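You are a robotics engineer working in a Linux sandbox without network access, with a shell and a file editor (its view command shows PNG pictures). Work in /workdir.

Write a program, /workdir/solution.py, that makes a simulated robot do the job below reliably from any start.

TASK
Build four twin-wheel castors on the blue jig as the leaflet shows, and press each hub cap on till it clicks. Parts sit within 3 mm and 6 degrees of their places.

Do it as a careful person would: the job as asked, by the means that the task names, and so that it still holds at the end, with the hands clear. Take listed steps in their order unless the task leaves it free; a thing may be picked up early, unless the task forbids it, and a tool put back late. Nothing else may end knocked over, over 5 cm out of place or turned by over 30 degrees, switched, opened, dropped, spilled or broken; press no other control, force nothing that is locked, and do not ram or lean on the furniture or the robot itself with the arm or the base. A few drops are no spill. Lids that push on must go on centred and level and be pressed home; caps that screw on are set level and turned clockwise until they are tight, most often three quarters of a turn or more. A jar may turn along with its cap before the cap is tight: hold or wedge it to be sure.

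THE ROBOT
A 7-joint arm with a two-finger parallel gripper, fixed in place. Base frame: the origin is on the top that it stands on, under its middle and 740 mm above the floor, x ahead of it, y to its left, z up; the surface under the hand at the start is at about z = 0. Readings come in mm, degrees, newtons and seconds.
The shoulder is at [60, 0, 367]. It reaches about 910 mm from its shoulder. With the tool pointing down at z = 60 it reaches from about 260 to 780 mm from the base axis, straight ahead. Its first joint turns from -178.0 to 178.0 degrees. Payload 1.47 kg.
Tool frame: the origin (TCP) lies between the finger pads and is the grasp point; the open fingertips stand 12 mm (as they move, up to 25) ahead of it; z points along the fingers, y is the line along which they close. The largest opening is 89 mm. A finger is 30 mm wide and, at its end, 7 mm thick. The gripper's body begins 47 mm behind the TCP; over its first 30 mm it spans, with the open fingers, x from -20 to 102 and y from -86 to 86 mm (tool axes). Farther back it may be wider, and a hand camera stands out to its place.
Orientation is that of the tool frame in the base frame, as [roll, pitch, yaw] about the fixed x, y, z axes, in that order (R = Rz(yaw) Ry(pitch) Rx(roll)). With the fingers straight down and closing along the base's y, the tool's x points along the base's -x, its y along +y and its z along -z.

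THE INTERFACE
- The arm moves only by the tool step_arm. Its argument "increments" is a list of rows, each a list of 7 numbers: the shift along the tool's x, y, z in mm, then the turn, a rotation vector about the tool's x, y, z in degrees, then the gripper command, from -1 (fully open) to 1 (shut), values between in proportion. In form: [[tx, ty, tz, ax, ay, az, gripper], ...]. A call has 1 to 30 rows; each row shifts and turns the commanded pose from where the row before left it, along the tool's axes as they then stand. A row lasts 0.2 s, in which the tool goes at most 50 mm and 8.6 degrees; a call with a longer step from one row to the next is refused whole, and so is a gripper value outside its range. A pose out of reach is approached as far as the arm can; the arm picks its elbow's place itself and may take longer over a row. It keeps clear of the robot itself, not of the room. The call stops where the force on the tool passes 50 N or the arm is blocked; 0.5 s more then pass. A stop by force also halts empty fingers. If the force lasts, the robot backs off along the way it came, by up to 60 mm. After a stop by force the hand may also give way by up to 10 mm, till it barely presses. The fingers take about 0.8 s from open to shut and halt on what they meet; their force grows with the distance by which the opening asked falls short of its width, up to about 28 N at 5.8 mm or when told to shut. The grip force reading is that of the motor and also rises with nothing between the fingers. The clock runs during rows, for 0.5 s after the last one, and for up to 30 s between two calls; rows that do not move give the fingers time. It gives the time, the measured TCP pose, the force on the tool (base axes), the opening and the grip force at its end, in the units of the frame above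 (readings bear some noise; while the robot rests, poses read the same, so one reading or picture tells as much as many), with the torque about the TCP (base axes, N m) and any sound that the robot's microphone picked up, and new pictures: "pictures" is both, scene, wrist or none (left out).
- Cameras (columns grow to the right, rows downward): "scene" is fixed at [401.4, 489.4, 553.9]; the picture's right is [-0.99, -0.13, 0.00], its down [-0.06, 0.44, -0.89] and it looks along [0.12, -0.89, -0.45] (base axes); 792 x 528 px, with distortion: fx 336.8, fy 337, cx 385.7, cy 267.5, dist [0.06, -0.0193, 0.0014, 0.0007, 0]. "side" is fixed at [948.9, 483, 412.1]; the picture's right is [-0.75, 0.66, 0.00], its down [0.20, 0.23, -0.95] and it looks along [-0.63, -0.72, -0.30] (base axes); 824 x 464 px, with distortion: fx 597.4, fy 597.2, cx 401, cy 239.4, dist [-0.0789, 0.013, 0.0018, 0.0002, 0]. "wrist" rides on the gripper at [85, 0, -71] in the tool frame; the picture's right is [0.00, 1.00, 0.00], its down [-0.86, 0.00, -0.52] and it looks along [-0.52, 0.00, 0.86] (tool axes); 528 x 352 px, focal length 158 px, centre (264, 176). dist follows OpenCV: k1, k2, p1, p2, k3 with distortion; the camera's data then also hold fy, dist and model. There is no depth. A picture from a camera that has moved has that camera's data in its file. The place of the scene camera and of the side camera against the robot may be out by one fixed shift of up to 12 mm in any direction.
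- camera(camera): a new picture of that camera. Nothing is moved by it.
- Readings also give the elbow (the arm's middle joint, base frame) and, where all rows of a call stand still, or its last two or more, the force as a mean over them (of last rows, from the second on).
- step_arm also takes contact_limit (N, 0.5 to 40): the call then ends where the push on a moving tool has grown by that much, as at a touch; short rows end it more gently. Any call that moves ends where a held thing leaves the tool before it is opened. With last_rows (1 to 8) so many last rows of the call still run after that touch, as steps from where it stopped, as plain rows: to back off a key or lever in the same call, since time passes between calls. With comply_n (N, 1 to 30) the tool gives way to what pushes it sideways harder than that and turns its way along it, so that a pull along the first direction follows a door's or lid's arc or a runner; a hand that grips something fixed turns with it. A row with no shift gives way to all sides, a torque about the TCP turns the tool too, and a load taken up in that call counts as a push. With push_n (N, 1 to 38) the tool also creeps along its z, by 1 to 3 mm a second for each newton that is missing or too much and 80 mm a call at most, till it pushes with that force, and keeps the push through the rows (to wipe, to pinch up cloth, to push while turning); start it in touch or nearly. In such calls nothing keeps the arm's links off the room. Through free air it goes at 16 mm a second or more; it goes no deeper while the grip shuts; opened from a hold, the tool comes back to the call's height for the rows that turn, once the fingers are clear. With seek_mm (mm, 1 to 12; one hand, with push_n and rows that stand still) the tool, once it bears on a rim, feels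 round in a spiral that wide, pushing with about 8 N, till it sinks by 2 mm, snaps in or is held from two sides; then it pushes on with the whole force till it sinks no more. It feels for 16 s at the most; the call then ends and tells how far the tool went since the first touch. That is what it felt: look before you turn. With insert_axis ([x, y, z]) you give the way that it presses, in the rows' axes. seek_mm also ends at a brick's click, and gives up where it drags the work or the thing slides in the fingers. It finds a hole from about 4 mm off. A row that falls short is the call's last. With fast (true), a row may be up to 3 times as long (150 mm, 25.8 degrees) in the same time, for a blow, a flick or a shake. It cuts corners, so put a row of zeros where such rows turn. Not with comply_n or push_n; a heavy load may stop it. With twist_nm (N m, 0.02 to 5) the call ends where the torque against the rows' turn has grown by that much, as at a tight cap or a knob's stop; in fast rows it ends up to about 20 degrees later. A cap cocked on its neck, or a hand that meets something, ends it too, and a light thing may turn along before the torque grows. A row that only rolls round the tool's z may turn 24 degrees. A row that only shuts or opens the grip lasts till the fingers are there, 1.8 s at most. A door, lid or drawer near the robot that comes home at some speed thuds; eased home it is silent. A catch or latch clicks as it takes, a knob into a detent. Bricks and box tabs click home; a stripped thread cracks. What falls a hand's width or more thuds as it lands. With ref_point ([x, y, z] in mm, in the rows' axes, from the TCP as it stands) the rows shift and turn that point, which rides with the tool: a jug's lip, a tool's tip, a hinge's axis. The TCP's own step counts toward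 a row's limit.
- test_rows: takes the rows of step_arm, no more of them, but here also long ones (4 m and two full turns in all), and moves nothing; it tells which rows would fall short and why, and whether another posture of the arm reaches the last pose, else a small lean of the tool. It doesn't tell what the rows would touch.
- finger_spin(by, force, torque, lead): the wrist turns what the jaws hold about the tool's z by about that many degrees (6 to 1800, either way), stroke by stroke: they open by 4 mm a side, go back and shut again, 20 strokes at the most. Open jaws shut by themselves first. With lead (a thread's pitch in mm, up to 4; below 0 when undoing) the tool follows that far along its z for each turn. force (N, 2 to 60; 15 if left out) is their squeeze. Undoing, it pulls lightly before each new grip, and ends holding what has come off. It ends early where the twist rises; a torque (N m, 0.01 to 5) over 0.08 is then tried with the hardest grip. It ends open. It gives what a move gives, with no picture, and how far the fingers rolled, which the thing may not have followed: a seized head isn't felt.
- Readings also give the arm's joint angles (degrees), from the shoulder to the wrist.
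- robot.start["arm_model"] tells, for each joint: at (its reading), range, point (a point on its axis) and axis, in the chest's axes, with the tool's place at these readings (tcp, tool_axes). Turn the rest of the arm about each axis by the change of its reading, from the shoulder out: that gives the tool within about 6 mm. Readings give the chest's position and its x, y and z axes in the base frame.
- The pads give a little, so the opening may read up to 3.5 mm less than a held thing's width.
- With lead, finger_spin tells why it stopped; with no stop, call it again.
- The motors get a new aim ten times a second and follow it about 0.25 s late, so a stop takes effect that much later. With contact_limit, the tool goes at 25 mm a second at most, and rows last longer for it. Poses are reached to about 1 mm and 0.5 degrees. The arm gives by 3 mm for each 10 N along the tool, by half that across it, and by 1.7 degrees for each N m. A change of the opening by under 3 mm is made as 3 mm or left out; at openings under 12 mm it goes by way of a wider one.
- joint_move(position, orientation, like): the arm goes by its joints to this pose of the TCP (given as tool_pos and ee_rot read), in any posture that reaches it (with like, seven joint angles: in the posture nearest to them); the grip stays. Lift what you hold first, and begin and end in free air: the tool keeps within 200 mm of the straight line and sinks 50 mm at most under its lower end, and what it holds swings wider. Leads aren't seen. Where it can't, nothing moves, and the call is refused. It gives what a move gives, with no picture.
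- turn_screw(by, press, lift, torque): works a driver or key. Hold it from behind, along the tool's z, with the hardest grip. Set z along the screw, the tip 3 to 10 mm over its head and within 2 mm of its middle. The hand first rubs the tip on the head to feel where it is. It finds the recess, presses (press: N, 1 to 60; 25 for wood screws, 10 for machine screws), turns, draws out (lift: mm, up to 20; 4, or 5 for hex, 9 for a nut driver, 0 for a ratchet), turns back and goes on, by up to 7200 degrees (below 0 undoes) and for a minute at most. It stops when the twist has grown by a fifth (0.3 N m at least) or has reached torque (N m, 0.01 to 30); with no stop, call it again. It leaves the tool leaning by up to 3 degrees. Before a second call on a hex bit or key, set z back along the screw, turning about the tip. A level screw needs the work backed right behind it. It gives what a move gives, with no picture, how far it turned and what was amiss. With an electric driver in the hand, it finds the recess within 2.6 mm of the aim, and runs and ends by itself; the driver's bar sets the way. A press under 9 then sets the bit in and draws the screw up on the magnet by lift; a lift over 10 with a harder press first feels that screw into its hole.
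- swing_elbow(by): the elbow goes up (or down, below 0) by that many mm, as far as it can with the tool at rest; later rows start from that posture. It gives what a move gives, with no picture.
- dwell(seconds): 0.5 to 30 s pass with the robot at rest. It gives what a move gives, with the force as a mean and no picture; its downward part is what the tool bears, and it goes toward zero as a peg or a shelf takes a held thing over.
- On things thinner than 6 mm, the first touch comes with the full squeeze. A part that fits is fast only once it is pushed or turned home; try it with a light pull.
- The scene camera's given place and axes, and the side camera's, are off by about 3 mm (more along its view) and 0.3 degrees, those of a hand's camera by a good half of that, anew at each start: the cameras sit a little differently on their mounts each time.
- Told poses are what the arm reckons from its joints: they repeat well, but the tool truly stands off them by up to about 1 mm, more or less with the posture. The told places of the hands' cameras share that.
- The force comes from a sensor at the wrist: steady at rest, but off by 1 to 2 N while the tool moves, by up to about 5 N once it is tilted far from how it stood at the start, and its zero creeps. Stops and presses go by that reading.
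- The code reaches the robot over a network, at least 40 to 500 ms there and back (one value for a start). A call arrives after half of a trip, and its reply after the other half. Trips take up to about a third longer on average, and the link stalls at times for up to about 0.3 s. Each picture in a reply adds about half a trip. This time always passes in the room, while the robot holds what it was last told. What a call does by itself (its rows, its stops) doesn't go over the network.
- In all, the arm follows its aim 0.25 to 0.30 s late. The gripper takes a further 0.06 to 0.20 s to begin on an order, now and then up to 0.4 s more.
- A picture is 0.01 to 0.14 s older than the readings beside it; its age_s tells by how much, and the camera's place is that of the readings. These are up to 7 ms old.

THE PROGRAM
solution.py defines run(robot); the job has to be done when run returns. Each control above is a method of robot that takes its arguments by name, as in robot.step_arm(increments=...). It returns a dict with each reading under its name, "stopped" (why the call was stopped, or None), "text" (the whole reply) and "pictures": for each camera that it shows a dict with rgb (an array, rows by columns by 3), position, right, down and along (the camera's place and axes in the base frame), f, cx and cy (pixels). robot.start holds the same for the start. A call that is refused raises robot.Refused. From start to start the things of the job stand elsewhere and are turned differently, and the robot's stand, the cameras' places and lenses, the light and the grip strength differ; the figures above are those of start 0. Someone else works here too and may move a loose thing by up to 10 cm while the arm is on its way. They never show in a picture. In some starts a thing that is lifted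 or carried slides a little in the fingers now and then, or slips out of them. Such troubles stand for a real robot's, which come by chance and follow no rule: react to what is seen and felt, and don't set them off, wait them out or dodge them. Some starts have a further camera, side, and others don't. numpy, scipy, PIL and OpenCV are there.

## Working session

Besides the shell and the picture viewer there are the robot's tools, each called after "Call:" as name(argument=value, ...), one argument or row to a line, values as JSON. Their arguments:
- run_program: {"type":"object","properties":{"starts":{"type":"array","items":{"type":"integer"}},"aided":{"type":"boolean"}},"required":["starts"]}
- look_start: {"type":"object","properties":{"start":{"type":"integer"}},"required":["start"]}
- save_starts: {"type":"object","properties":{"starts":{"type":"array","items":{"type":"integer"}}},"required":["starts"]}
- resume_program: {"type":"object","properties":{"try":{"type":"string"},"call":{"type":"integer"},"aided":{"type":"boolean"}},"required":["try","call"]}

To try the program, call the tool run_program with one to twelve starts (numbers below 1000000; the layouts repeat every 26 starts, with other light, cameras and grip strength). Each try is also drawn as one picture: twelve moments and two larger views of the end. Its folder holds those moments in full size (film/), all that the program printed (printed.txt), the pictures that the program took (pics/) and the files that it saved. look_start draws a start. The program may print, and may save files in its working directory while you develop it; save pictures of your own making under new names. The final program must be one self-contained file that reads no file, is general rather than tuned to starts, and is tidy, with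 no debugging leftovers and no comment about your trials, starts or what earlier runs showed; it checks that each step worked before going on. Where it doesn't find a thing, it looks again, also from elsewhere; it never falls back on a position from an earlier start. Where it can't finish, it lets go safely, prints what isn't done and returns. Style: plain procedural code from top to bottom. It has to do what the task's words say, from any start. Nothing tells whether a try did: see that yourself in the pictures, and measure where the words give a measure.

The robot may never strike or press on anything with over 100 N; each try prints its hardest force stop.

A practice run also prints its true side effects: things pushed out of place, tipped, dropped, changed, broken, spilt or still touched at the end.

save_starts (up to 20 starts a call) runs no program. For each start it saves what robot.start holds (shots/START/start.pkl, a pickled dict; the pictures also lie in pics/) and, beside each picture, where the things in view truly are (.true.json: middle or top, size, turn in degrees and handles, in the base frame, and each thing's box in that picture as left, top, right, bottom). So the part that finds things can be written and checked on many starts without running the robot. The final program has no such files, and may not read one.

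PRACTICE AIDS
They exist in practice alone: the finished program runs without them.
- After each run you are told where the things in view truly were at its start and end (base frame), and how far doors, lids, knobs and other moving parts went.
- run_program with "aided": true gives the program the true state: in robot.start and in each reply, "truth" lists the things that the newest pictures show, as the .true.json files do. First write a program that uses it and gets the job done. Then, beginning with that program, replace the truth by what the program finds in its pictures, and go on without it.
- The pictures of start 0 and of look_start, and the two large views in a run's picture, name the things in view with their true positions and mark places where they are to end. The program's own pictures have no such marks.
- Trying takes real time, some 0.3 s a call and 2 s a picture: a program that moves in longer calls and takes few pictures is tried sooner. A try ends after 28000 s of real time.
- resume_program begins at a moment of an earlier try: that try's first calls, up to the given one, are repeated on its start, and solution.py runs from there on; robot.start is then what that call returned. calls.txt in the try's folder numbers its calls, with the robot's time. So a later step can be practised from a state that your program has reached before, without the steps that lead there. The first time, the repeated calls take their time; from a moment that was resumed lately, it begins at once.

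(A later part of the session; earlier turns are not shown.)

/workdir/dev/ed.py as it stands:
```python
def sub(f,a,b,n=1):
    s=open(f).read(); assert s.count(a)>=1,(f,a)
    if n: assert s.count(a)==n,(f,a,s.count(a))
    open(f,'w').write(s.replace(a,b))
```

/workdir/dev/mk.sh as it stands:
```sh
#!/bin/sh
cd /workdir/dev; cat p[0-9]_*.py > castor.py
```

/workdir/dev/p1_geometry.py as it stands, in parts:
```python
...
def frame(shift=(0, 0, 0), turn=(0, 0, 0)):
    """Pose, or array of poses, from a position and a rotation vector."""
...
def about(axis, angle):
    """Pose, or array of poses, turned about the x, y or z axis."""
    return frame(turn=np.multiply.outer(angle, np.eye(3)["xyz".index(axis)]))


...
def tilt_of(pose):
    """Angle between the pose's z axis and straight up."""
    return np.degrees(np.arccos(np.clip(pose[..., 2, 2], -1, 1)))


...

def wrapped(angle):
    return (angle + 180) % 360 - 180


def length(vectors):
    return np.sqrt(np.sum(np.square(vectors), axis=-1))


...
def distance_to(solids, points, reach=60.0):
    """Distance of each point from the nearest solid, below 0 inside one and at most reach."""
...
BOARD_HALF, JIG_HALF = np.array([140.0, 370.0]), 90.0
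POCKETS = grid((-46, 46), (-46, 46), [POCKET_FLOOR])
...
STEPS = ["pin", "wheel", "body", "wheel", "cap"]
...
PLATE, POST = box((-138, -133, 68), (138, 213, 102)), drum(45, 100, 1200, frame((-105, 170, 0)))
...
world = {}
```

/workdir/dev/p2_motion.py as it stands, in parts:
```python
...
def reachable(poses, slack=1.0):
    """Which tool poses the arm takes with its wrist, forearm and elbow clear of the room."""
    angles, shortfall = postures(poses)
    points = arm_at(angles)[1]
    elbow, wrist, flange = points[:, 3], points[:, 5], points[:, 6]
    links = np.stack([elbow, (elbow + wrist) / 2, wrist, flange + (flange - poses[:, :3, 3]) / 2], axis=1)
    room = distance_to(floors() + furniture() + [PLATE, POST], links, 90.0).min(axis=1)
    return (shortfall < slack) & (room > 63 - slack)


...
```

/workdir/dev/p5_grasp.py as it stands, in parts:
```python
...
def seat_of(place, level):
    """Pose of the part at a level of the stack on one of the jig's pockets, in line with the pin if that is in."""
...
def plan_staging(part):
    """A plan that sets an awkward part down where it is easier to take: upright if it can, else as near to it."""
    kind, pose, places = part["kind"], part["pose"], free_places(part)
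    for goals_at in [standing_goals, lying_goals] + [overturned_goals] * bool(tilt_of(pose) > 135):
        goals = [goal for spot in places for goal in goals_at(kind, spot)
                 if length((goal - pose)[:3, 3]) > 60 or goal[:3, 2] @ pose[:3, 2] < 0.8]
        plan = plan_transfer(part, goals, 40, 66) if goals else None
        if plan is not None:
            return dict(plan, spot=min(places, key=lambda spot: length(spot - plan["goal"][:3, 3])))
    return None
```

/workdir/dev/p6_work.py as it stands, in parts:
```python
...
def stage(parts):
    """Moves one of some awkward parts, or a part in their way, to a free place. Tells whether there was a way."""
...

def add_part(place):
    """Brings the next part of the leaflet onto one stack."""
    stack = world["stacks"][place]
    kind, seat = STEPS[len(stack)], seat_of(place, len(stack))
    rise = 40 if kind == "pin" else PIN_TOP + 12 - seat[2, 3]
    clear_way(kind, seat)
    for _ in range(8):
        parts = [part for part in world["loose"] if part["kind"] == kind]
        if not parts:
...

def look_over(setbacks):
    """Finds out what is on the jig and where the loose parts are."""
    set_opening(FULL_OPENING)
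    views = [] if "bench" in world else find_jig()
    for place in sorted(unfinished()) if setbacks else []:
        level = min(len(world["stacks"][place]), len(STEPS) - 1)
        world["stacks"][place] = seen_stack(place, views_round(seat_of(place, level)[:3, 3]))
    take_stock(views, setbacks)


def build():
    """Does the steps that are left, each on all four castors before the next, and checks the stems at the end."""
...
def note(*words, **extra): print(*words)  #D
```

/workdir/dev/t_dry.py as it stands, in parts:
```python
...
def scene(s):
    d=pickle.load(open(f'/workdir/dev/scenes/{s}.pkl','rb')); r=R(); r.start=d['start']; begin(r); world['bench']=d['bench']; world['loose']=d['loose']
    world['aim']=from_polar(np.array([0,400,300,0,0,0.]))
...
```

```bash
cd /workdir/dev && cat p3_vision.py
```

```text
# ---------------------------------------------------------------- pictures

def edge_field(light):
    """Twice the direction of each pixel's edge, as a vector that is about 1 long where the edge is clear."""
    across, down = cv2.Scharr(light, -1, 1, 0) / 32, cv2.Scharr(light, -1, 0, 1) / 32
    field = np.dstack([(across ** 2 - down ** 2).sum(axis=2), 2 * (across * down).sum(axis=2)])
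    return field / ((across ** 2 + down ** 2).sum(axis=2) + 0.05 ** 2)[..., None]


def make_view(picture):
    """A picture with its camera's pose and its edge field."""
    pose = frame(picture["position"])
    left, _, right = np.linalg.svd(np.array([picture["right"], picture["down"], picture["along"]], float).T)
    pose[:3, :3] = left @ right
    image = picture["rgb"].astype(np.float32)
    return {"pose": pose, "image": image, "field": edge_field(np.log(cv2.GaussianBlur(image, (0, 0), 0.6) + 15)),
            "focal": np.array([picture["f"], picture.get("fy", picture["f"])]), "hand": [],
            "centre": np.array([picture["cx"], picture["cy"]]), "dist": picture.get("dist", np.zeros(5))}


def look():
    """A view from the hand's camera, with its mount corrected and the hand's own parts noted."""
    view = make_view(world["robot"].camera(camera="wrist")["pictures"]["wrist"])
    view["pose"] = view["pose"] @ world["camera_fix"]
    opening = world["reply"]["finger_gap"]
    view["hand"] = placed(PALM + fingers(opening) + knuckles(opening), world["tool"])
    return view


def project(view, points):
    local = within(view["pose"], points)
    x, y = np.moveaxis(local[..., :2] / np.maximum(local[..., 2:], 1e-3), -1, 0)
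    if np.any(view["dist"]):
        k1, k2, p1, p2, k3 = view["dist"]
        r = np.minimum(x * x + y * y, 3)
        gain = 1 + r * (k1 + r * (k2 + r * k3))
        x, y = x * gain + 2 * p1 * x * y + p2 * (r + 2 * x * x), y * gain + 2 * p2 * x * y + p1 * (r + 2 * y * y)
    return np.stack([x, y], axis=-1) * view["focal"] + view["centre"] - 0.5


def in_picture(view, pixels, border=3):
    return ((pixels > border) & (pixels < np.array(view["image"].shape[1::-1]) - 1 - border)).all(axis=-1)


def sample(image, pixels):
    pixels = np.clip(pixels, -10, 5000).astype(np.float32)
    flat = pixels.reshape(-1, pixels.shape[-2], 2)
    return cv2.remap(image, flat, None, cv2.INTER_LINEAR).reshape(pixels.shape[:-1] + image.shape[2:])


def outline(kind, eye):
    """Points and directions of the edges that a shape shows to an eye, all in the shape's own frame."""
    points, tangents, up = [], [], np.array([0.0, 0, 1])
    for solid in SHAPES[kind]:
        half, fillet, spot = solid["half"], solid["fillet"], within(solid["pose"], eye)
        edges = []
        if solid["round"]:
            outward = circle(half[0], 3)
            along = np.cross(up, outward)
            for end in (-1, 1):
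                core = outward * (half[0] - fillet) + end * up * (half[2] - fillet)
                normal = unit(np.cross(along, spot - core))
                normal *= np.sign(np.sum(normal * outward, axis=1))[:, None]
                keep = (end * normal[:, 2] > 0) | (fillet == 0)
                edges.append(((core + fillet * normal)[keep], along[keep]))
            opening = np.degrees(np.arccos(half[0] / max(length(spot[:2]), half[0])))
            heights = np.arange(fillet + 1.5 - half[2], half[2] - fillet, 3) if opening else np.zeros(0)
            for angle in np.radians(heading(spot) + np.array([-opening, opening])):
                side = half * (np.cos(angle), np.sin(angle), 0) + np.outer(heights, up)
                edges.append((side, np.broadcast_to(up, side.shape)))
        else:
            for turn in about("z", np.arange(0, 360, 90))[:, :3, :3]:
                rim = grid(np.arange(4 - half[0], half[0], 6), [half[1]], [half[2]])
                edges.append((rim @ turn.T, np.broadcast_to(turn[:, 0], rim.shape)))
        for edge, along in edges:
            points.append(carried(solid["pose"], edge))
            tangents.append(along @ solid["pose"][:3, :3].T)
    for centre, radius in MARKS[kind]:
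        outward = circle(radius, 3)
        points.append(outward * radius + centre)
        tangents.append(np.cross(up, outward))
    points, tangents = np.vstack(points), np.vstack(tangents)
    seen = ~hidden_by(SHAPES[kind], eye, points)
    return points[seen], tangents[seen]


def expected_edges(kind, pose, view, blockers):
    """The edges of a shape that a view should show: points, their pixels and the pixels' normals."""
    eye = view["pose"][:3, 3]
    points, tangents = outline(kind, within(pose, eye))
    points, tangents = carried(pose, points), tangents @ pose[:3, :3].T
    pixels = project(view, points)
    normals = unit(project(view, points + 0.2 * tangents) - pixels)[:, ::-1] * (1, -1)
    seen = np.flatnonzero(in_picture(view, pixels) & ~hidden_by(view["hand"] + blockers, eye, points))
    seen = seen[np.unique(np.floor(pixels[seen] / 2) @ (1, 1000), return_index=True)[1]]
    return points[seen], pixels[seen], normals[seen]


def agreement(kind, pose, views, blockers, shifts=np.zeros((1, 3))):
    """How many expected edge points the views bear out, at each of some shifts of the pose, and of how many."""
    total, count = np.zeros(len(shifts)), 0
    for view in views:
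        points, _, normals = expected_edges(kind, pose, view, blockers)
        if len(points):
            field = sample(view["field"], project(view, points + shifts[:, None]))
            double = np.column_stack([normals[:, 0] ** 2 - normals[:, 1] ** 2, 2 * normals[:, 0] * normals[:, 1]])
            total += np.sum(field * double, axis=(1, 2))
            count += len(points)
    return total, count


def match(kind, pose, views, blockers):
    """How well the views agree with a shape at a pose, from about 0 to 1."""
    total, count = agreement(kind, pose, views, blockers)
    return total[0] / (count + 8)


def edge_misses(kind, pose, view, blockers, reach):
    """For each expected edge point: how it moves its pixel, how far off the picture's edge lies, a weight."""
    points, pixels, normals = expected_edges(kind, pose, view, blockers)
    if not len(points):
        return points, points, np.zeros(0), np.zeros(0)
    offsets = np.arange(-reach, reach + 0.01, 0.25)
    sideways = normals[:, None, ::-1] * (1, -1)
    probes = pixels[:, None] + np.arange(-reach - 0.75, reach + 0.76, 0.25)[:, None] * normals[:, None]
    colours = sum(sample(view["image"], probes + side * sideways) for side in (-1, 0, 1)) / 3
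    contrast = length(colours[:, 6:] - colours[:, :-6])
    peak = (contrast >= np.roll(contrast, 1, axis=1)) & (contrast >= np.roll(contrast, -1, axis=1))
    peak[:, [0, -1]] = False
    merit = peak * contrast * np.exp(-0.5 * (1.5 * offsets / reach) ** 2)
    best, rows = np.clip(merit.argmax(axis=1), 1, len(offsets) - 2), np.arange(len(points))
    before, top, after = (contrast[rows, best + step] for step in (-1, 0, 1))
    miss = offsets[best] + 0.25 * np.clip((after - before) / np.maximum(4 * top - 2 * (before + after), 1e-6), -1, 1)
    strength = (top / (colours.mean(axis=(1, 2)) + 15)) ** 2
    weight = peak.any(axis=1) * strength / (strength + 0.15 ** 2) / (1 + (3 * miss / reach) ** 2)
    lever = np.stack([np.sum((project(view, points + 0.1 * axis) - pixels) * normals, axis=1) / 0.1
                      for axis in np.eye(3)], axis=1)
    return points, lever, miss, weight


def effect_of_nudge(pivot, points, lever):
    """How shifts and turns along the pivot's axes move edge pixels."""
    return np.hstack([lever @ pivot[:3, :3], np.radians(np.cross(points - pivot[:3, 3], lever) @ pivot[:3, :3])])


def refine(kind, pose, views, blockers, spread, axes=np.eye(4), reaches=(3, 2.5, 2, 1.5, 1.5, 1.5)):
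    """Fits a shape's pose to the views' edges; spread tells how far it may shift and turn along the axes."""
    pivot = axes.copy()
    pivot[:3, 3] = middle_of(kind, pose)
    rest, change = np.linalg.inv(pivot) @ pose, np.zeros(6)
    stiffness = 1 / np.square(np.maximum(spread, 1e-4))
    for reach in reaches:
        normal, pull = np.diag(stiffness), -stiffness * change
        for view in views:
            points, lever, miss, weight = edge_misses(kind, pose, view, blockers, reach)
            effect = effect_of_nudge(pivot @ frame(change[:3]), points, lever)
            normal, pull = normal + (effect.T * weight) @ effect, pull + (effect.T * weight) @ miss
        change = change + np.linalg.solve(normal, pull)
        pose = pivot @ frame(change[:3], change[3:]) @ rest
    return pose


def best_match(kind, poses, views, blockers, shifts=np.zeros((1, 3))):
    """Of some poses, each tried at all the shifts, the one that explains most: its evidence and the pose."""
    evidence = np.array([total - 0.25 * count for total, count in
                         (agreement(kind, pose, views, blockers, shifts) for pose in poses)])
    which, shift = np.unravel_index(evidence.argmax(), evidence.shape)
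    return evidence.max(), frame(shifts[shift]) @ poses[which]


def level_shifts(reach, step):
    steps = np.arange(-int(reach / step), int(reach / step) + 1) * step
    return grid(steps, steps, [0])


def look_at(target, distance, side=None, twists=range(-150, 151, 30)):
    """A list with one view of a point from about that far, taken with the hand above all parts; empty if there is none.

    The camera looks from above, or aslant from a side, which is an angle against the way out from the base.
    """
    twist, pitch, angle, farther = grid(twists, (-30, -15, 0, 15, 30, 45), (15, 25, 35), (0, 30)).T
    bearing = heading(target[:2] - BASE_AXIS)
    poses = about("z", bearing + twist) @ DOWN @ about("y", pitch)
    sight = (poses @ about("y", -angle))[:, :3, 2]
    eyes = target - (distance + farther)[:, None] * sight
    poses[:, :3, 3] = eyes - poses[:, :3, :3] @ CAMERA_MOUNT[:3, 3]
    wanted = (np.eye(4) if side is None else about("z", bearing + side) @ about("y", 35))[:3, 2]
    change = np.abs(polar(poses)[:, 3] - polar(world["aim"])[3])
    cost = 57 * length(sight + wanted) + 0.3 * (np.abs(pitch) + angle + farther) + 0.05 * change
    good = reachable(poses) & (room_for_hand(poses, FULL_OPENING, obstacles() + [PART_ZONE]) > 13)
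    for index in np.argsort(cost):
        if good[index] and not hidden_by(STAND + furniture(), eyes[index], target[None])[0] \
                and route(world["aim"], poses[index], world["reply"]["finger_gap"]):
            travel(poses[index])
            return [look()]
    return []


# ---------------------------------------------------------------- finding the jig

def rough_bench(views):
    """The bench frame from where the views show a blue square amid a wooden board, or None."""
    step, size = 5, 400
    spots = np.dstack([*np.meshgrid(*[(np.arange(size) - size / 2) * step] * 2), np.full((size, size), 17.0)])
    votes, seen = np.zeros((size, size, 2), np.float32), np.zeros((size, size, 1), np.float32)
    for view in views:
        pixels = project(view, spots)
        visible = in_picture(view, pixels) & (length(spots[..., :2]) < 900)
        red, green, blue = np.moveaxis(np.log(sample(view["image"], pixels) + 10), -1, 0)
        if visible.any():
            warmth = red - blue - np.median((red - blue)[visible])
            teal = green - blue - np.median((green - blue)[visible]) > -0.1
            votes += np.dstack([(warmth < -0.35) & ~teal, (warmth > 0.25) & (warmth < 1.0)]) * visible[..., None]
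            seen += visible[..., None]
    votes /= np.maximum(seen, 1)
    best, bench = 0.12, None
    for yaw in range(0, 180, 3):
        turned = cv2.warpAffine(votes, cv2.getRotationMatrix2D((size / 2, size / 2), yaw, 1), (size, size))
        blue = cv2.blur(turned[..., 0], (int(2 * JIG_HALF / step) + 1,) * 2)
        score = blue * cv2.blur(turned[..., 1], tuple(int(2 * half / step) + 1 for half in BOARD_HALF))
        if score.max() > best:
            best, bench = score.max(), about("z", yaw) @ frame((*spots.reshape(-1, 3)[score.argmax(), :2], 0))
    if bench is not None and bench[:2, 0] @ (bench[:2, 3] - BASE_AXIS) < 0:
        bench = bench @ about("z", 180)
    return bench


def calibrate(views):
    """Fits the jig's place together with the small error in the mount of the hand's camera, by the pockets."""
    stiffness = 1 / np.square([5, 5, 1e-4, 1e-4, 1e-4, 2, 1.5, 1.5, 2, 0.15, 0.15, 0.15])
    bench, fix = world["bench"], world["camera_fix"]
    told = [view["pose"] @ np.linalg.inv(fix) for view in views]
    change = np.concatenate([np.zeros(6), fix[:3, 3], turn_of(fix)])
    for reach in (3, 3, 2, 1.5, 1.5, 1.5):
        normal, pull = np.diag(stiffness), -stiffness * change
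        for view, pocket in itertools.product(views, world["bench"] @ frame(POCKETS)):
            if sharpness(view, carried(pocket, 14 * circle(1, 1))).min() > 0.2:
                points, lever, miss, weight = edge_misses("pocket", pocket, view, [], reach)
                of_jig, of_camera = (effect_of_nudge(pivot, points, lever) for pivot in (bench, view["pose"]))
                effect = np.hstack([of_jig, -of_camera])
                normal, pull = normal + 0.5 * (effect.T * weight) @ effect, pull + 0.5 * (effect.T * weight) @ miss
        change = change + np.linalg.solve(normal, pull)
        world["bench"], world["camera_fix"] = bench @ frame(change[:3], change[3:6]), frame(change[6:9], change[9:])
        for view, pose in zip(views, told):
            view["pose"] = pose @ world["camera_fix"]


def find_jig():
    """Locates the jig and calibrates the hand's camera on it. Returns the views that were taken."""
    views = [make_view(picture) for picture in world["robot"].start["pictures"].values()]
    move(gate(world["aim"], 360, (330, 420)))
    for bearing in (None, 0, -50, 50, -100, 100):
        if bearing is not None:
            take_posture(from_polar(np.array([bearing, 380, 360, 0, 0, 0])))
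            views.append(look())
        bench = rough_bench(views)
        if bench is None:
            continue
        world["bench"], middle = bench, bench[:3, 3] + (0, 0, JIG_TOP)
        take_posture(from_polar(np.array([heading(middle[:2] - BASE_AXIS), 380, 360, 0, 0, 0])))
        close = [view for twist in (-90, 0, 90) for view in look_at(middle, 240, None, (twist - 30, twist, twist + 30))]
        turned = bench @ about("z", np.arange(-6, 6.1, 1))
        bench = best_match("jig", turned, close, STAND, level_shifts(30, 2))[1]
        world["bench"] = refine("jig", bench, close, STAND, (5, 5, 0, 0, 0, 2))
        if match("jig", world["bench"], close, STAND) > 0.45:
            calibrate(close)
            return close
        del world["bench"]
        views += close
    raise RuntimeError("the jig was not found")


def survey_views(rows, ends):
    """Views from above of the board and the table round it, in rows along the board."""
    targets = carried(world["bench"], grid(rows, np.linspace(-ends, ends, 6), [BOARD_TOP]))
    targets = targets[np.argsort(heading(targets[:, :2] - BASE_AXIS))]
    return [view for target in targets for view in look_at(gate(frame(target), 0, (150, 740))[:3, 3], 230)]


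def begin(robot):
    start = robot.start
    world.clear()
    world.update(robot=robot, arm={key: np.array(value) for key, value in start["arm_model"].items()},
                 chest=start["chest position"], camera_fix=np.eye(4), opening=FULL_OPENING, held=None, heard="",
                 loose=[], failed=[], stacks=[[] for _ in POCKETS], rest_force=np.zeros(3), cramped=False)
    take_reply(start)
    world["aim"] = world["tool"]
```

```bash
cd /workdir/dev && cat p4_parts.py; cat t_7.py t_dry.py pv.py wrapper.py resume.py
```

```text
# ---------------------------------------------------------------- finding the parts

def floor_at(points, margin=0):
    """Height of the table, the board or the jig under points; board and jig count as wider by the margin."""
    offset = np.abs(within(world["bench"], points)[..., :2]) - margin
    return np.select([(offset < JIG_HALF).all(axis=-1), (offset < BOARD_HALF).all(axis=-1)], [JIG_TOP, BOARD_TOP], 0.0)


def settled(kind, pose):
    """The pose let down until the part touches what is under it."""
    points = carried(pose, skin(SHAPES[kind], 3))
    return raised(pose, np.max(floor_at(points) - points[:, 2]))


def middle_of(kind, pose):
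    return carried(pose, MIDDLES[kind])[..., 0, :]


def blockers_round(spot, but=None):
    """What may hide a spot from the camera."""
    near = [part for part in known_parts(but) if length(part["pose"][:3, 3] - spot) < 130]
    return STAND + floors()[1:] + furniture() + solids_of(near)


def sharpness(view, points):
    """How finely a view shows level things at points; 0 where it does not show them."""
    flat = points.reshape(-1, 3)
    eye = view["pose"][:3, 3]
    seen = in_picture(view, project(view, flat), 8) & ~hidden_by(view["hand"] + STAND + furniture(), eye, flat)
    return (seen * 200 ** 2 * unit(eye - flat)[:, 2] ** 2 / length(eye - flat) ** 2).reshape(points.shape[:-1])


def best_views(views, spot, count=4):
    merits = np.array([sharpness(view, spot + 12 * circle(1, 1)).mean() for view in views])
    return [views[index] for index in np.argsort(-merits)[:count] if merits[index] > max(0.08, 0.25 * merits.max())]


def edge_map(views):
    """Spots on a level grid over the bench, with the edge field, warmth and darkness that the views agree on."""
    step = 1.5
    across, along = np.meshgrid(np.arange(-440, 260, step), np.arange(-570, 570, step))
    spots = carried(world["bench"], np.dstack([across, along, np.full_like(along, 14)]))
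    total, weights = 0, 0.01
    for view in views:
        weight = cv2.erode(sharpness(view, spots[::4, ::4]), np.ones((3, 3)))
        weight = cv2.resize(weight, along.shape[::-1])[..., None]
        light = np.log(cv2.GaussianBlur(sample(view["image"], project(view, spots)), (0, 0), 0.7) + 15)
        layers = np.dstack([edge_field(light), light[..., 0] - light[..., 2], 5 - light.mean(axis=2)])
        total, weights = total + weight ** 2 * layers, weights + weight ** 2
    return spots, (total / weights).astype(np.float32), step


def likely_spots(views):
    """For discs, short rods and dark blots: where the views seem to show one, the likeliest first."""
    spots, field, step = edge_map(views)
    x, y = np.meshgrid(*[np.arange(-40, 41) * step] * 2)
    radius, angle = np.hypot(x, y), np.arctan2(y, x)

    def response(mask, direction):
        kernels = (mask * np.cos(2 * direction), mask * np.sin(2 * direction))
        return sum(cv2.filter2D(field[..., index], -1, kernels[index] / mask.sum()) for index in (0, 1))

    def mean(layer, mask):
        return cv2.filter2D(field[..., layer], -1, mask / mask.sum())

    def disc(inner, outer):
        sectors = [response((radius > inner) & (radius < outer) & (np.cos(2 * (angle - turn)) > 0.5), angle)
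                   for turn in np.radians([0, 45, 90, 135])]
        return (np.min(sectors, axis=0) + np.mean(sectors, axis=0)) / 2

    def rod(turn):
        along, across = x * np.cos(turn) + y * np.sin(turn), y * np.cos(turn) - x * np.sin(turn)
        middle, *ends = (response((np.abs(along - shift) < half) & (np.abs(across) < wide), turn + np.pi / 2)
                         for shift, half, wide in ((0, 24, 7), (-51, 9, 24), (51, 9, 24)))
        core, *flanks = (mean(2, (np.abs(along) < 26) & (np.abs(across - shift) < 3)) for shift in (0, -11, 11))
        ridge = np.abs(core - np.clip(core, np.min(flanks, axis=0), np.max(flanks, axis=0)))
        return np.maximum(middle - 3 * np.maximum(np.max(ends, axis=0), 0), 0) + 3 * ridge

    found = {}
    rods = np.max([rod(turn) for turn in np.radians(np.arange(0, 180, 15))], axis=0)
    around = [mean(3, (np.abs(radius - 45) < 10) & (np.cos(angle - turn) > 0.92)) for turn in np.arange(8) * np.pi / 4]
    blots = mean(3, radius < 9) - np.sort(around, axis=0)[-3]
    for name, score, least in (("small", disc(8, 14), 0.13), ("large", disc(19, 27), 0.2), ("rod", rods, 0.15),
                               ("blot", blots, 0.2)):
        peaks = (score == cv2.dilate(score, np.ones((21, 21)))) & (score > least)
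        found[name] = spots[peaks][np.argsort(-score[peaks])]
    return found


def resting_poses(kind, spot, attitude):
    """Groups of poses in which a part may rest with its middle over a spot: upright, lying, leaning or overturned."""
    radius = SHAPES[kind][0]["half"][0]
    centred = frame(np.negative(MIDDLES[kind]))
    if attitude == "lying":
        turns = about("z", np.arange(0, 360, 10)) @ about("y", PIN_LYING if kind == "pin" else 90)
        return [np.array([settled(kind, frame(spot) @ turn @ roll @ centred) for turn in turns])
                for roll in about("z", BODY_LYING if kind == "body" else [0])]
    turns = about("z", np.arange(0, 360, 45 if kind == "body" else 360)) @ about("x", 180 * (attitude == "overturned"))
    if attitude == "leaning":
        return [np.array([raised(settled(kind, frame(spot, tilt * axis) @ turn @ centred), lift)
                          for axis in circle(1, 1) for turn in turns]) for tilt, lift in ((20, 0), (32, 0), (1, 16))]
    ring = circle(radius + 4, 3)
    floors = floor_at(spot + ring * (radius + 4))
    groups = [frame((*spot[:2], floor + MIDDLES[kind][2])) @ turns @ centred for floor in np.unique(floors)]
    if len(groups) > 1 and kind != "pin":
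        axes = about("z", (-30, 0, 30))[:, :3, :3] @ np.cross(unit(floors @ ring), (0, 0, 1))
        for tilt in (30, 42, 54) if kind == "cap" else (13, 20):
            poses = (frame(spot, tilt * axes)[:, None] @ turns @ centred).reshape(-1, 4, 4)
            lowest = carried(poses, skin(SHAPES[kind], 3))[..., 2].min(axis=1)
            groups.append(frame(np.outer(floors.min() - lowest, (0, 0, 1))) @ poses)
    return groups


def is_flat(pose):
    return abs(pose[2, 2]) > 0.99999


def can_rest(kind, pose):
    """Whether a part would stay in a pose, neither sunk in what is under it nor hanging over it."""
    if not is_flat(pose):
        lift = pose[2, 3] - settled(kind, pose)[2, 3]
        return abs(lift) < 3.5 if 7 < tilt_of(pose) < 173 else abs(lift - 16.5) < 4.5
    middle, ring = middle_of(kind, pose), circle(30, 3)
    underside = middle[2] - MIDDLES[kind][2]
    return all(abs(floor_at(middle + ring * radius).max() - underside) < 1
               for radius in (3, SHAPES[kind][0]["half"][0] - 3.5))


def refit(kind, pose, views, blockers):
    """A resting part's pose, fitted closely: a flat one stays flat on its floor."""
    if is_flat(pose):
        return refine(kind, pose, views, blockers, (4, 4, 0, 0, 0, 10 * (kind == "body")))
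    return refine(kind, pose, views, blockers, (4, 4, 0.3, 0.3, 0.3, 10) if kind == "pin" else (4, 4, 2, 8, 8, 10))


def light_at(view, pose, radii, level):
    """The logarithm of a view's brightness on circles round a part's bore."""
    points = carried(pose, np.vstack([radius * circle(radius, 1) for radius in radii]) + (0, 0, level))
    return np.log(sample(view["image"], project(view, points)).mean(axis=1) + 15)


def has_plain_top(pose, views):
    """Whether the views show an even face, with neither bore nor pin, where the top of a cap would be."""
    return np.median([light_at(view, pose, (0.5, 2, 4, 6, 8), CAP_HEIGHT).std() for view in views]) < 0.09


def is_right_way_up(pose, views):
    """Whether the faces of a cap that the views see are as its pose says: a dark bore below and none on top."""
    votes = 0
    for view in views:
        facing = unit(within(pose, view["pose"][:3, 3]) - MIDDLES["cap"])[2]
        level = CAP_HEIGHT * (facing > 0)
        if abs(facing) > 0.4 and sharpness(view, carried(pose, 8 * circle(1, 1) + (0, 0, level))).min() > 0:
            middle, ring = (light_at(view, pose, [radius], level).mean() for radius in (1.5, 7.5))
            votes += 1 if (ring - middle > 0.2) == (facing < 0) else -1
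    return votes >= 0


def warmth_at(view, points):
    """How much redder than blue a view is at those of some points that it shows."""
    pixels = project(view, points)
    light = np.log(sample(view["image"], pixels) + 10)
    shown = in_picture(view, pixels) & ~hidden_by(view["hand"] + STAND, view["pose"][:3, 3], points)
    return light[shown, 0] - light[shown, 2]


def colour_match(kind, pose, views):
    """From 0 to 1, whether a cap at a pose is grey as it should be, not wooden or blue. Other parts pass."""
    if kind != "cap":
        return 1
    beside_jig = np.outer((-1, 1), range(100, 361, 20)).ravel()
    board = carried(world["bench"], grid(range(-130, 131, 20), beside_jig, [BOARD_TOP]))
    rings = [radius * circle(radius, 2) + (0, 0, z) for radius, z in grid((3, 6, 8.5), (3, 6, 9))]
    core = carried(pose, np.vstack(rings))
    shades = [warmth_at(view, core) - np.median(wood) for view in views if len(wood := warmth_at(view, board))]
    shades = np.concatenate(shades + [[-0.4]])
    return min(1, np.mean((shades > -0.58) & (shades < -0.17)) / 0.8) ** 2


def part_at(spot, kinds, attitudes, views):
    """The part that best explains what the views show at a spot, with a score and whether it is beyond doubt."""
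    views, blockers = best_views(views, spot), blockers_round(spot)
    fits = []
    for kind, attitude in itertools.product(kinds, attitudes):
        for poses in resting_poses(kind, spot, attitude) if attitude in ATTITUDES[kind] else []:
            pose = refit(kind, best_match(kind, poses, views, blockers, level_shifts(8, 2))[1], views, blockers)
            if kind == "body":
                turned = pose @ about("z", np.arange(0, 360, 4))
                pose = refit(kind, best_match(kind, turned, views, blockers)[1], views, blockers)
            if kind == "cap" and not is_right_way_up(pose, views):
                pose = refit(kind, pose @ frame((0, 0, CAP_HEIGHT), (180, 0, 0)), views, blockers)
            belief = (1 if is_flat(pose) else 0.93) * (1 if can_rest(kind, pose) else 0.6)
            belief *= (0.93 if tilt_of(pose) > 120 else 1) * colour_match(kind, pose, views)
            belief *= 0.5 if kind == "cap" and not is_right_way_up(pose, views) else 1
            total, count = agreement(kind, pose, views, blockers)
            chance = 0.1 if list(kinds) == ["cap"] else 0.25
            fits.append(((total[0] - chance * count) * belief, kind, pose))
    evidence, kind, pose = max(fits, key=lambda fit: fit[0])
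    rival = max([fit[0] for fit in fits if fit[1] != kind], default=0)
    score = match(kind, pose, views, blockers) * colour_match(kind, pose, views)
    plain = score > CLEAR_MATCH[kind] and (kind == "wheel" or is_flat(pose) and pose[2, 2] > 0)
    plain = plain and (kind != "cap" or has_plain_top(pose, views))
    return {"kind": kind, "pose": pose, "score": score, "sure": plain and rival < 0.85 * evidence}


def is_free(spot):
    """Whether a spot is neither in a known part or the furniture nor in a pocket."""
    solids = STAND + furniture() + solids_of(known_parts())
    pockets = carried(world["bench"], POCKETS)
    return distance_to(solids, spot[None])[0] > 5 and length((pockets - spot)[:, :2]).min() > 12


def lacking(kind):
    return len(POCKETS) * STEPS.count(kind) - sum(part["kind"] == kind for part in known_parts())


def is_wanted(part):
    return lacking(part["kind"]) > 0 and is_free(middle_of(part["kind"], part["pose"]))


def best_first(parts):
    return sorted(parts, key=lambda part: -part["score"])


def find_parts(views):
    """Notes the lacking parts that the views show clearly and returns those that they only hint at."""
    spots, doubts = likely_spots(views), []
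    for shape, most, kinds, attitudes in (
            ("large", 14, ("wheel", "body"), ("upright", "overturned")), ("small", 14, ("cap", "pin"), ("upright",)),
            ("rod", 7, ("pin", "wheel"), ("lying",)), ("blot", 5, ("body",), ("lying",))):
        if not any(lacking(kind) for kind in kinds):
            continue
        kinds = [kind for kind in kinds if lacking(kind) or shape != "rod"]
        free = [spot for spot in spots[shape] if is_free(spot)][:most]
        for part in best_first([part_at(spot, kinds, attitudes, views) for spot in free]):
            if part["sure"] and is_wanted(part):
                world["loose"].append(part)
            elif part["score"] > (0.12 if part["kind"] == "cap" else 0.2):
                doubts.append(part)
    return doubts


def views_round(spot, needed=True):
    """Close views of a spot from three sides."""
    views = [view for side in (-120, 0, 120) for view in look_at(spot, 170, side)]
    if needed and not views:
        raise RuntimeError("a place cannot be looked at")
    return views


def inspected(doubt):
    """What lies at a doubtful part's place, judged from close by."""
    spot = middle_of(doubt["kind"], doubt["pose"])
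    views = views_round(spot, needed=False)
    if not views:
        return dict(doubt, score=0)
    if doubt["kind"] == "pin" and tilt_of(doubt["pose"]) > 45:
        return part_at(spot, ["pin"], ["lying"], views)
    if doubt["kind"] in ("wheel", "body"):
        return part_at(spot, ["wheel", "body"], ["upright", "lying", "leaning", "overturned"], views)
    part = part_at(spot, ["cap", "pin"], ["upright"], views)
    return part if part["kind"] == "pin" else part_at(spot, ["cap"], ATTITUDES["cap"], views)


def take_stock(views, setbacks):
    """Finds the loose parts anew: on and near the board and, if some are lacking, farther out on the table."""
    world["loose"], faint = [], []
    for rows, ends in (((-150, 60), 400), ((-290, -40), 520)):
        if any(lacking(kind) for kind in GRIPS):
            views = views + survey_views(rows, ends - 30 * (setbacks % 3))
            limit = len(faint) + 6
            for doubt in best_first(find_parts(views)):
                spot = middle_of(doubt["kind"], doubt["pose"])
                if len(faint) < limit and is_wanted(doubt) and distance_to(solids_of(faint), spot[None])[0] > 0:
                    part = inspected(doubt)
                    (world["loose"] if part["score"] > 0.4 and is_wanted(part) else faint).append(part)
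    for part in faint:
        part["score"] -= 0.03 * sum(length((failed - part["pose"])[:3, 3]) < 50 for failed in world["failed"])
    for part in best_first(faint):
        if part["score"] > (0.17 if part["kind"] == "cap" else 0.28) and is_wanted(part):
            world["loose"].append(part)
from t_dry import *
import copy
rng=np.random.default_rng(0)
for trial in range(6):
    scene(7)
    W=min((p for p in world['loose'] if p['kind']=='wheel'),key=lambda p:length(p['pose'][:2,3]-(163,-53)))
    if trial: W['pose']=frame((*rng.normal(0,1.2,2),0))@W['pose']; world['bench']=frame((*rng.normal(0,1,2),0))@world['bench']
    o=[W['pose'][:2,3].round(1)]
    loose=list(world['loose'])
    for h in (0,1,2,3,4):
        world['stacks']=[[] for _ in range(4)]
        world['stacks']=[[{'kind':k,'pose':seat_of(pl,l)} for l,k in enumerate(STEPS[:h])] for pl in range(4)]
        world['loose']=[p for p in loose if p['kind']!='pin' or h==0] if h<2 else [W]
        for cr in (False,True):
            world['cramped']=cr; pl=plan_staging(W); o.append((h,cr,pl and (round(pl['cost']),P(W['pose']@pl['grip']))))
    print(o)
import castor as C
from castor import *
import pickle,sys,time
from multiprocessing import Pool
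cv2.setNumThreads(1)
np.set_printoptions(suppress=True,linewidth=200)
class R: pass
def scene(s):
    d=pickle.load(open(f'/workdir/dev/scenes/{s}.pkl','rb')); r=R(); r.start=d['start']; begin(r); world['bench']=d['bench']; world['loose']=d['loose']
    world['aim']=from_polar(np.array([0,400,300,0,0,0.]))
def go(end,op):
    c=route(world['aim'],end,op); world['aim']=end; return c is not None
def do(plan,rise):
    part=plan['part']; w=GRIPS[part['kind']][0]; o=''
    if not go(way_out(part['pose']@plan['grip'])[-1],w+14): o+=' NOROUTE-pick'
    world['loose']=[p for p in world['loose'] if p is not part]; world['held']={'kind':part['kind'],'pose':np.linalg.inv(plan['grip'])}
    if not go(raised(plan['goal']@plan['grip'],rise),w): o+=' NOROUTE-place'
    world['held']=None; world['aim']=raised(plan['goal']@plan['grip'],max(rise,45))
    return o
def P(t): return polar(t)[3:].round().astype(int).tolist()
def one(s):
    scene(s); out=[]; t0=time.time(); worst=0
    for level,kind in enumerate(STEPS):
        for place in range(4):
            seat=seat_of(place,level); rise=40 if kind=='pin' else PIN_TOP+12-seat[2,3]
            for n in range(5):
                parts=sorted((p for p in world['loose'] if p['kind']==kind),key=lambda p:(is_flat(p['pose']),length((p['pose']-seat)[:3,3])))
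                plan=next((pl for p in parts if tilt_of(p['pose'])<(25 if kind=='cap' else 35) and (pl:=plan_transfer(p,[seat],rise,30))),None)
                if plan:
                    o=do(plan,rise); world['stacks'][place].append({'kind':kind,'pose':plan['goal']})
                    if o or plan['cost']>60: out.append(f"  {kind} {place} cost {plan['cost']:.0f} {P(plan['part']['pose']@plan['grip'])} {P(plan['goal']@plan['grip'])}"+o)
                    break
                plan=next((pl for p in parts if (pl:=plan_staging(p))),None)
                if plan is None:
                    out.append(f"  {kind} {place} NONE {[(within(world['bench'],p['pose'][:3,3]).round().tolist(),round(tilt_of(p['pose']))) for p in parts]}"); world['loose'].remove(parts[0]) if 0 else 0
                    world['loose']=[p for p in world['loose'] if p is not parts[0]]; world['stacks'][place].append({'kind':kind,'pose':seat}); break
                o=do(plan,40); p=plan['part']; g=plan['goal']
                out.append(f"  stage {kind} {within(world['bench'],p['pose'][:3,3]).round()} t{tilt_of(p['pose']):.0f} {P(p['pose']@plan['grip'])} -> {within(world['bench'],g[:3,3]).round()} t{tilt_of(g):.0f} {P(g@plan['grip'])} cost {plan['cost']:.0f}"+o)
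                if 1<tilt_of(g)<45: g=settled(kind,frame(g[:3,3]))
                world['loose'].append({'kind':kind,'pose':g})
            else: out.append('  LOOP'); return f'{s}\n'+'\n'.join(out)
    return f'{s} {time.time()-t0:.0f}s\n'+'\n'.join(out)
if __name__=='__main__':
    with Pool(2) as p:
        for o in p.imap(one,list(map(int,sys.argv[1:])) or range(26)): print(o.rstrip(),flush=True)
from rl import *
import json
def pview(run,n,gap=88.8):
    j=json.load(open(f'/workdir/runs/{run}/pics/{n:03d}_wrist.json')); j['rgb']=cv2.imread(f'/workdir/runs/{run}/pics/{n:03d}_wrist.png')[...,::-1].copy()
    v=make_view(j); a=np.array(j['along']); d=np.array(j['down']); z=0.857*a-0.515*d; x=-0.515*a-0.857*d
    T=frame(np.array(j['position'])-85*x+71*z); T[:3,:3]=np.column_stack([x,np.cross(z,x),z])
    v['pose']=v['pose']@world['camera_fix']; v['hand']=placed(PALM+fingers(gap)+knuckles(gap),T); return v
def scene(s,height=0):
    d=pickle.load(open(f'/workdir/dev/scenes/{s}.pkl','rb')); r=R(); r.start=d['start']; begin(r); world['bench']=d['bench']; world['loose']=d['loose']
    world['aim']=from_polar(np.array([0,400,300,0,0,0.]))
    world['stacks']=[[{'kind':k,'pose':seat_of(pl,l)} for l,k in enumerate(STEPS[:height])] for pl in range(4)]
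import sys
sys.path.insert(0,'/workdir/dev')
import devrun
def run(robot): devrun.go(robot)
import sys, pickle, numpy as np
sys.path.insert(0,'/workdir/dev')
import devrun, castor as C
RUNS={3644:('034_start56',(3,3,3,2),1),603:('034_start53',(1,0,0,0),2)}
class Done(Exception): pass
def main(robot):
    run,heights,more=RUNS[min(RUNS,key=lambda t:abs(t-robot.start['time']))]
    d=pickle.load(open(f'/workdir/runs/{run}/dev.pkl','rb')); del d['raw']
    for k in ('arm_model','chest position'): robot.start.setdefault(k,d['start'][k])
    begin=C.begin
    def b(r):
        begin(r); C.world.update(bench=d['bench'],camera_fix=d['fix'],stacks=[s[:h] for s,h in zip(d['stacks'],heights)]); C.world['opening']=r.start['finger_gap']; C.free_hand()
    C.begin=b
    add=C.add_part
    def a(place):
        add(place)
        if len(sum(C.world['stacks'],[]))>=sum(heights)+more: raise Done()
    C.add_part=a
    try: C.run(robot)
    except Done: print('recovered')
def run(robot): devrun.go(robot,main)
```

```bash
cd /workdir/runs/037_start100 && ls && sed -n 1315,1335p calls.txt | cut -c1-330; cat printed.txt | tail -20; cat /workdir/dev/devrun.py
```

```text
calls.txt
film
film.png
pics
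printed.txt
solution.py
1315 1930.9 s joint_move
1316 1932.4 s joint_move
1317 1934.0 s joint_move
1318 1934.9 s step_arm
1319 1935.1 s camera
1320 1936.9 s joint_move
1321 1938.9 s step_arm
1322 1940.0 s step_arm
1323 1942.8 s step_arm
1324 1943.9 s step_arm
1325 1944.9 s step_arm
1326 1945.7 s step_arm
1327 1946.8 s step_arm
1328 1947.8 s step_arm
1329 1948.6 s step_arm
1330 1949.7 s step_arm
1331 1950.7 s step_arm
1332 1951.5 s step_arm
1333 1952.6 s step_arm
1334 1953.5 s step_arm
1335 1954.4 s step_arm
Setback: the arm stopped early (stopped in row 1: the arm was blocked (arm near the robot's body); the commanded pose is now the measured one).
Setback: the arm stopped early (stopped in row 1: the arm was blocked (arm near the robot's body); the commanded pose is now the measured one).
Setback: the arm stopped early (stopped in row 1: the arm was blocked (arm near the robot's body); the commanded pose is now the measured one).
Setback: the arm stopped early (stopped in row 1: the arm was blocked (arm near the robot's body); the commanded pose is now the measured one).
Setback: the arm stopped early (stopped in row 1: the arm was blocked (arm near the robot's body); the commanded pose is now the measured one).
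Setback: the arm stopped early (stopped in row 1: the arm was blocked (arm near the robot's body); the commanded pose is now the measured one).
Setback: the arm stopped early (stopped in row 1: the arm was blocked (arm near the robot's body); the commanded pose is now the measured one).
Setback: the arm stopped early (stopped in row 1: the arm was blocked (arm near the robot's body); the commanded pose is now the measured one).
Setback: the arm stopped early (stopped in row 1: the arm was blocked (arm near the robot's body); the commanded pose is now the measured one).
Setback: the arm stopped early (stopped in row 1: the arm was blocked (arm near the robot's body); the commanded pose is now the measured one).
Setback: the arm stopped early (stopped in row 1: the arm was blocked (arm near the robot's body); the commanded pose is now the measured one).
Setback: the arm stopped early (stopped in row 1: the arm was blocked (arm near the robot's body); the commanded pose is now the measured one).
Setback: the arm stopped early (stopped in row 1: the arm was blocked (arm near the robot's body); the commanded pose is now the measured one).
Setback: the arm stopped early (stopped in row 1: the arm was blocked (arm near the robot's body); the commanded pose is now the measured one).
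Setback: the arm stopped early (stopped in row 1: the arm was blocked (arm near the robot's body); the commanded pose is now the measured one).
Setback: the arm stopped early (stopped in row 1: the arm was blocked (arm near the robot's body); the commanded pose is now the measured one).
Setback: the arm stopped early (stopped in row 1: the arm was blocked (arm near the robot's body); the commanded pose is now the measured one).
Setback: the arm stopped early (stopped in row 1: the arm was blocked (arm near the robot's body); the commanded pose is now the measured one).
Not done: castor 4 lacks cap.
Not done: the last check of the stems' directions.
import pickle, time, traceback, numpy as np, cv2
import castor as C, show, tile
np.set_printoptions(suppress=True, linewidth=200)
NAMES={'pin':'axle pin','wheel':'orange wheel','body':'castor body'}
def go(robot, main=None):
    raw=[]; log=[]; crops=[]; names=[]; out=open('log.txt','w'); rep=open('replies.txt','w'); known=set(robot.start)|{'stopped','text','pictures',"joints allow a turn about the tool's z of"}
    count=[0]
    class Cap(BaseException): pass
    def tick():
        count[0]+=1
        if count[0]>4200 or time.time()-T0>5000: raise Cap()
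    T0=time.time()
    class W:
        start=robot.start; Refused=robot.Refused
        def __getattr__(s,n): return getattr(robot,n)
        def step_arm(s,**k):
            tick()
            try: r=robot.step_arm(**k)
            except Exception as e:
                print('REFUSED',e,file=rep,flush=True); raise
            print(f"{r['time']:6.1f} rows",len(k['increments']),{a:b for a,b in k.items() if a!='increments'},'pos',r['tool_pos'],'F',r['force'],'gap',r['finger_gap'],'J',r['joint angles'],'stop',r['stopped'],{a:b for a,b in r.items() if a not in known},file=rep,flush=True); return r
        def joint_move(s,**k):
            tick()
            try: r=robot.joint_move(**k)
            except Exception as e:
                print('REFUSED joint',e,file=rep,flush=True); print('REFUSED joint',e,file=out,flush=True); raise
            print(f"{r['time']:6.1f} joint",'pos',r['tool_pos'],'F',r['force'],'J',r['joint angles'],'off',np.round(np.array(r['joint angles'])-k['like'])[:3],'stop',r['stopped'],{a:b for a,b in r.items() if a not in known},file=rep,flush=True); return r
        def camera(s,**k):
            r=robot.camera(**k); raw.append(dict(pic=r['pictures']['wrist'],tool=C.world['tool'].copy(),gap=C.world['reply']['finger_gap'],truth=r.get('truth'),held=None if C.world['held'] is None else dict(C.world['held']))); return r
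    def note(*w,view=None,fit=None):
        t=C.world['reply']['time']
        extra=''
        if view is not None and raw[-1]['truth'] and fit[0] in NAMES:
            T=[np.array(x['centre']) for x in raw[-1]['truth'] if x['name']==NAMES[fit[0]]]
            m=C.carried(fit[1],(15.1,-0.7,9))[0] if fit[0]=='body' else C.middle_of(*fit)
            if T:
                d=min((x-m for x in T),key=C.length); extra='| true-est',(d@C.about('z',C.heading(C.world['tool'][:3,1])-90)[:3,:3]).round(1).tolist()
        print(f'{t:6.1f} v{len(raw)-1}',*w,*extra,file=out,flush=True)
        if view is not None:
            log.append((len(raw)-1,w[0],fit,[dict(p) for p in sum(C.world['stacks'],C.world['loose'])]))
            crops.append(show.crop(view,C.middle_of(*fit),[fit],half=45,size=200)); names.append(f'v{len(raw)-1} {w[0]}')
    C.note=note
    insp=C.inspected
    def inspected(d):
        n=len(raw); p=insp(d); log.append(((n,len(raw)),'insp',dict(d),dict(p)))
        note('insp',d['kind'],round(d.get('score',0),2),'->',p['kind'],round(p['score'],2),'tilt',C.tilt_of(p['pose']).round(),C.within(C.world['bench'],C.middle_of(p['kind'],p['pose'])).round()); return p
    C.inspected=inspected
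    ts=C.take_stock; stocks=[]
    def take_stock(*a):
        r=ts(*a); stocks.append((len(raw),[dict(p) for p in C.world['loose']])); note('STOCK lacking',[C.lacking(k) for k in C.GRIPS],'fix',C.world['camera_fix'][:3,3].round(1)); return r
    C.take_stock=take_stock
    t=time.process_time()
    try: (main or C.run)(W())
    except (Exception,Cap):
        print(traceback.format_exc(),file=out); print(traceback.format_exc()[-500:])
    finally:
        print('stacks',[len(s) for s in C.world['stacks']],'cpu',round(time.process_time()-t),'views',len(raw),'calls',count[0])
        pickle.dump(dict(raw=raw,bench=C.world.get('bench'),fix=C.world['camera_fix'],start=dict(robot.start),stocks=stocks,log=log,stacks=C.world['stacks']),open('dev.pkl','wb'))
        if crops: tile.tile(crops,names,8,out='crops.png')
```

```bash
cd /workdir/dev && ./mk.sh && OMP_NUM_THREADS=1 timeout 500 python3 t_7.py
```

```text
[array([164.6, -53.6]), (0, False, (36, [28, -14, 27])), (0, True, (40, [28, -14, 27])), (1, False, (36, [28, -14, 27])), (1, True, (40, [28, -14, 27])), (2, False, (42, [43, -20, 22])), (2, True, (41, [43, -20, 22])), (3, False, None), (3, True, None), (4, False, None), (4, True, None)]
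[array([164.7, -53.8]), (0, False, (36, [28, -14, 27])), (0, True, (40, [28, -14, 27])), (1, False, (36, [28, -14, 27])), (1, True, (40, [28, -14, 27])), (2, False, (41, [43, -20, 22])), (2, True, (41, [43, -20, 22])), (3, False, None), (3, True, None), (4, False, None), (4, True, None)]
[array([163.9, -53.2]), (0, False, (36, [28, -14, 27])), (0, True, (40, [28, -14, 27])), (1, False, (37, [28, -14, 27])), (1, True, (40, [28, -14, 27])), (2, False, (44, [43, -20, 22])), (2, True, (43, [43, -20, 22])), (3, False, None), (3, True, (70, [43, -20, 22])), (4, False, None), (4, True, None)]
[array([163.7, -55.2]), (0, False, (36, [28, -14, 26])), (0, True, (40, [28, -14, 26])), (1, False, (36, [28, -14, 26])), (1, True, (40, [28, -14, 26])), (2, False, (45, [44, -21, 22])), (2, True, (44, [44, -21, 22])), (3, False, None), (3, True, None), (4, False, None), (4, True, None)]
[array([161.8, -53.9]), (0, False, (36, [28, -14, 26])), (0, True, (40, [28, -14, 26])), (1, False, (36, [28, -14, 26])), (1, True, (40, [28, -14, 26])), (2, False, None), (2, True, (49, [28, -14, 26])), (3, False, None), (3, True, None), (4, False, None), (4, True, None)]
[array([163.9, -54. ]), (0, False, (36, [28, -14, 27])), (0, True, (40, [28, -14, 27])), (1, False, (37, [28, -14, 27])), (1, True, (40, [28, -14, 27])), (2, False, (44, [43, -21, 22])), (2, True, (43, [43, -21, 22])), (3, False, None), (3, True, None), (4, False, None), (4, True, None)]
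```

```bash
cd /workdir/dev && mkdir -p bak/c8 && cp p*.py bak/c8/ && python3 - <<'E'
from ed import sub
sub('p1_geometry.py','''def wrapped(angle):
    return (angle + 180) % 360 - 180


''','')
sub('p5_grasp.py','''            return dict(plan, spot=min(places, key=lambda spot: length(spot - plan["goal"][:3, 3])))
    return None''','''            return dict(plan, spot=min(places, key=lambda spot: length(spot - plan["goal"][:3, 3])))
    return None


def can_take_beside(part, stacks):
    """Whether a loose part could be taken if the stacks were as given and no other part lay about."""
    known = {"stacks": world["stacks"], "loose": world["loose"]}
    world.update(stacks=stacks, loose=[part])
    plan = plan_staging(part)
    world.update(known)
    return plan is not None


def gets_shut_in(part):
    """Whether a loose part near the jig can be taken now, but no longer at the last step that needs its kind."""
    steps = STEPS[:len(STEPS) - STEPS[::-1].index(part["kind"])]
    grown = [[{"kind": kind, "pose": seat_of(place, level)} for level, kind in enumerate(steps)]
             for place in range(len(POCKETS))]
    near = length((part["pose"] - world["bench"])[:2, 3]) < JIG_HALF + 120
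    return near and not can_take_beside(part, grown) and can_take_beside(part, world["stacks"])''')
sub('p6_work.py','''def add_part(place):''','''def rescue_parts():
    """Moves the loose parts that the growing stacks would shut in to free places."""
    world["cramped"] = False
    for _ in range(4):
        parts = [part for part in world["loose"] if gets_shut_in(part)]
        if parts: note('SHUT-IN', [(part['kind'], part['pose'][:3, 3].round()) for part in parts])  #D
        if not (parts and stage(parts)):
            break


def add_part(place):''')
sub('p6_work.py','''                look_over(setbacks)
            build()''','''                look_over(setbacks)
                rescue_parts()
            build()''')
sub('p2_motion.py','''    """Which tool poses the arm takes with its wrist, forearm and elbow clear of the room."""''','''    """Which tool poses the arm takes with its links clear of the room."""''')
sub('p2_motion.py','''    elbow, wrist, flange = points[:, 3], points[:, 5], points[:, 6]
''','''    shoulder, elbow, wrist, flange = points[:, 1], points[:, 3], points[:, 5], points[:, 6]
''')
sub('p2_motion.py','''    return (shortfall < slack) & (room > 63 - slack)''','''    upper_arm = np.linspace(shoulder, elbow, 5, axis=1)
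    room = np.minimum(room, distance_to([POST], upper_arm, 120.0).min(axis=1) - 25)
    return (shortfall < slack) & (room > 63 - slack)''')
E
./mk.sh; cat > t_shut.py <<'E'
from t_dry import *
def one(s):
    rng=np.random.default_rng(s); o=[]
    for trial in range(2):
        scene(s); t=time.process_time()
        for p in world['loose']: p['pose']=frame((*rng.normal(0,1.2*trial,2),0))@p['pose']
        o.append(([(p['kind'],p['pose'][:2,3].round().tolist(),round(tilt_of(p['pose']))) for p in world['loose'] if gets_shut_in(p)],round(time.process_time()-t,1)))
    return s,o
if __name__=='__main__':
    with Pool(2) as p:
        for o in p.imap(one,range(26)): print(o,flush=True)
E
OMP_NUM_THREADS=1 timeout 570 python3 t_shut.py
```

```text
(0, [([], 14.2), ([], 13.0)])
(1, [([], 7.4), ([], 7.4)])
(2, [([], 16.3), ([], 13.1)])
(3, [([], 11.0), ([], 10.6)])
(4, [([], 10.3), ([], 8.6)])
(5, [([], 9.7), ([], 8.9)])
(6, [([], 5.8), ([], 6.4)])
(7, [([('wheel', [165.0, -54.0], 0)], 8.4), ([('wheel', [164.0, -53.0], 0)], 7.8)])
(8, [([], 9.2), ([], 10.3)])
(9, [([], 11.8), ([], 12.4)])
(10, [([], 12.0), ([], 11.7)])
(11, [([], 11.7), ([], 11.7)])
(12, [([], 8.2), ([], 10.3)])
(13, [([], 17.6), ([], 17.9)])
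(14, [([], 9.5), ([], 10.2)])
(15, [([], 8.6), ([], 8.2)])
(16, [([], 12.9), ([], 13.2)])
(17, [([], 7.9), ([], 8.4)])
(18, [([], 9.9), ([], 11.8)])
(19, [([], 10.6), ([], 11.0)])
(20, [([], 14.8), ([], 14.2)])
(21, [([], 9.1), ([], 8.5)])
(22, [([], 9.1), ([], 9.0)])
(23, [([], 11.1), ([], 10.6)])
(24, [([], 6.6), ([], 6.9)])
(25, [([], 12.9), ([], 13.0)])
```

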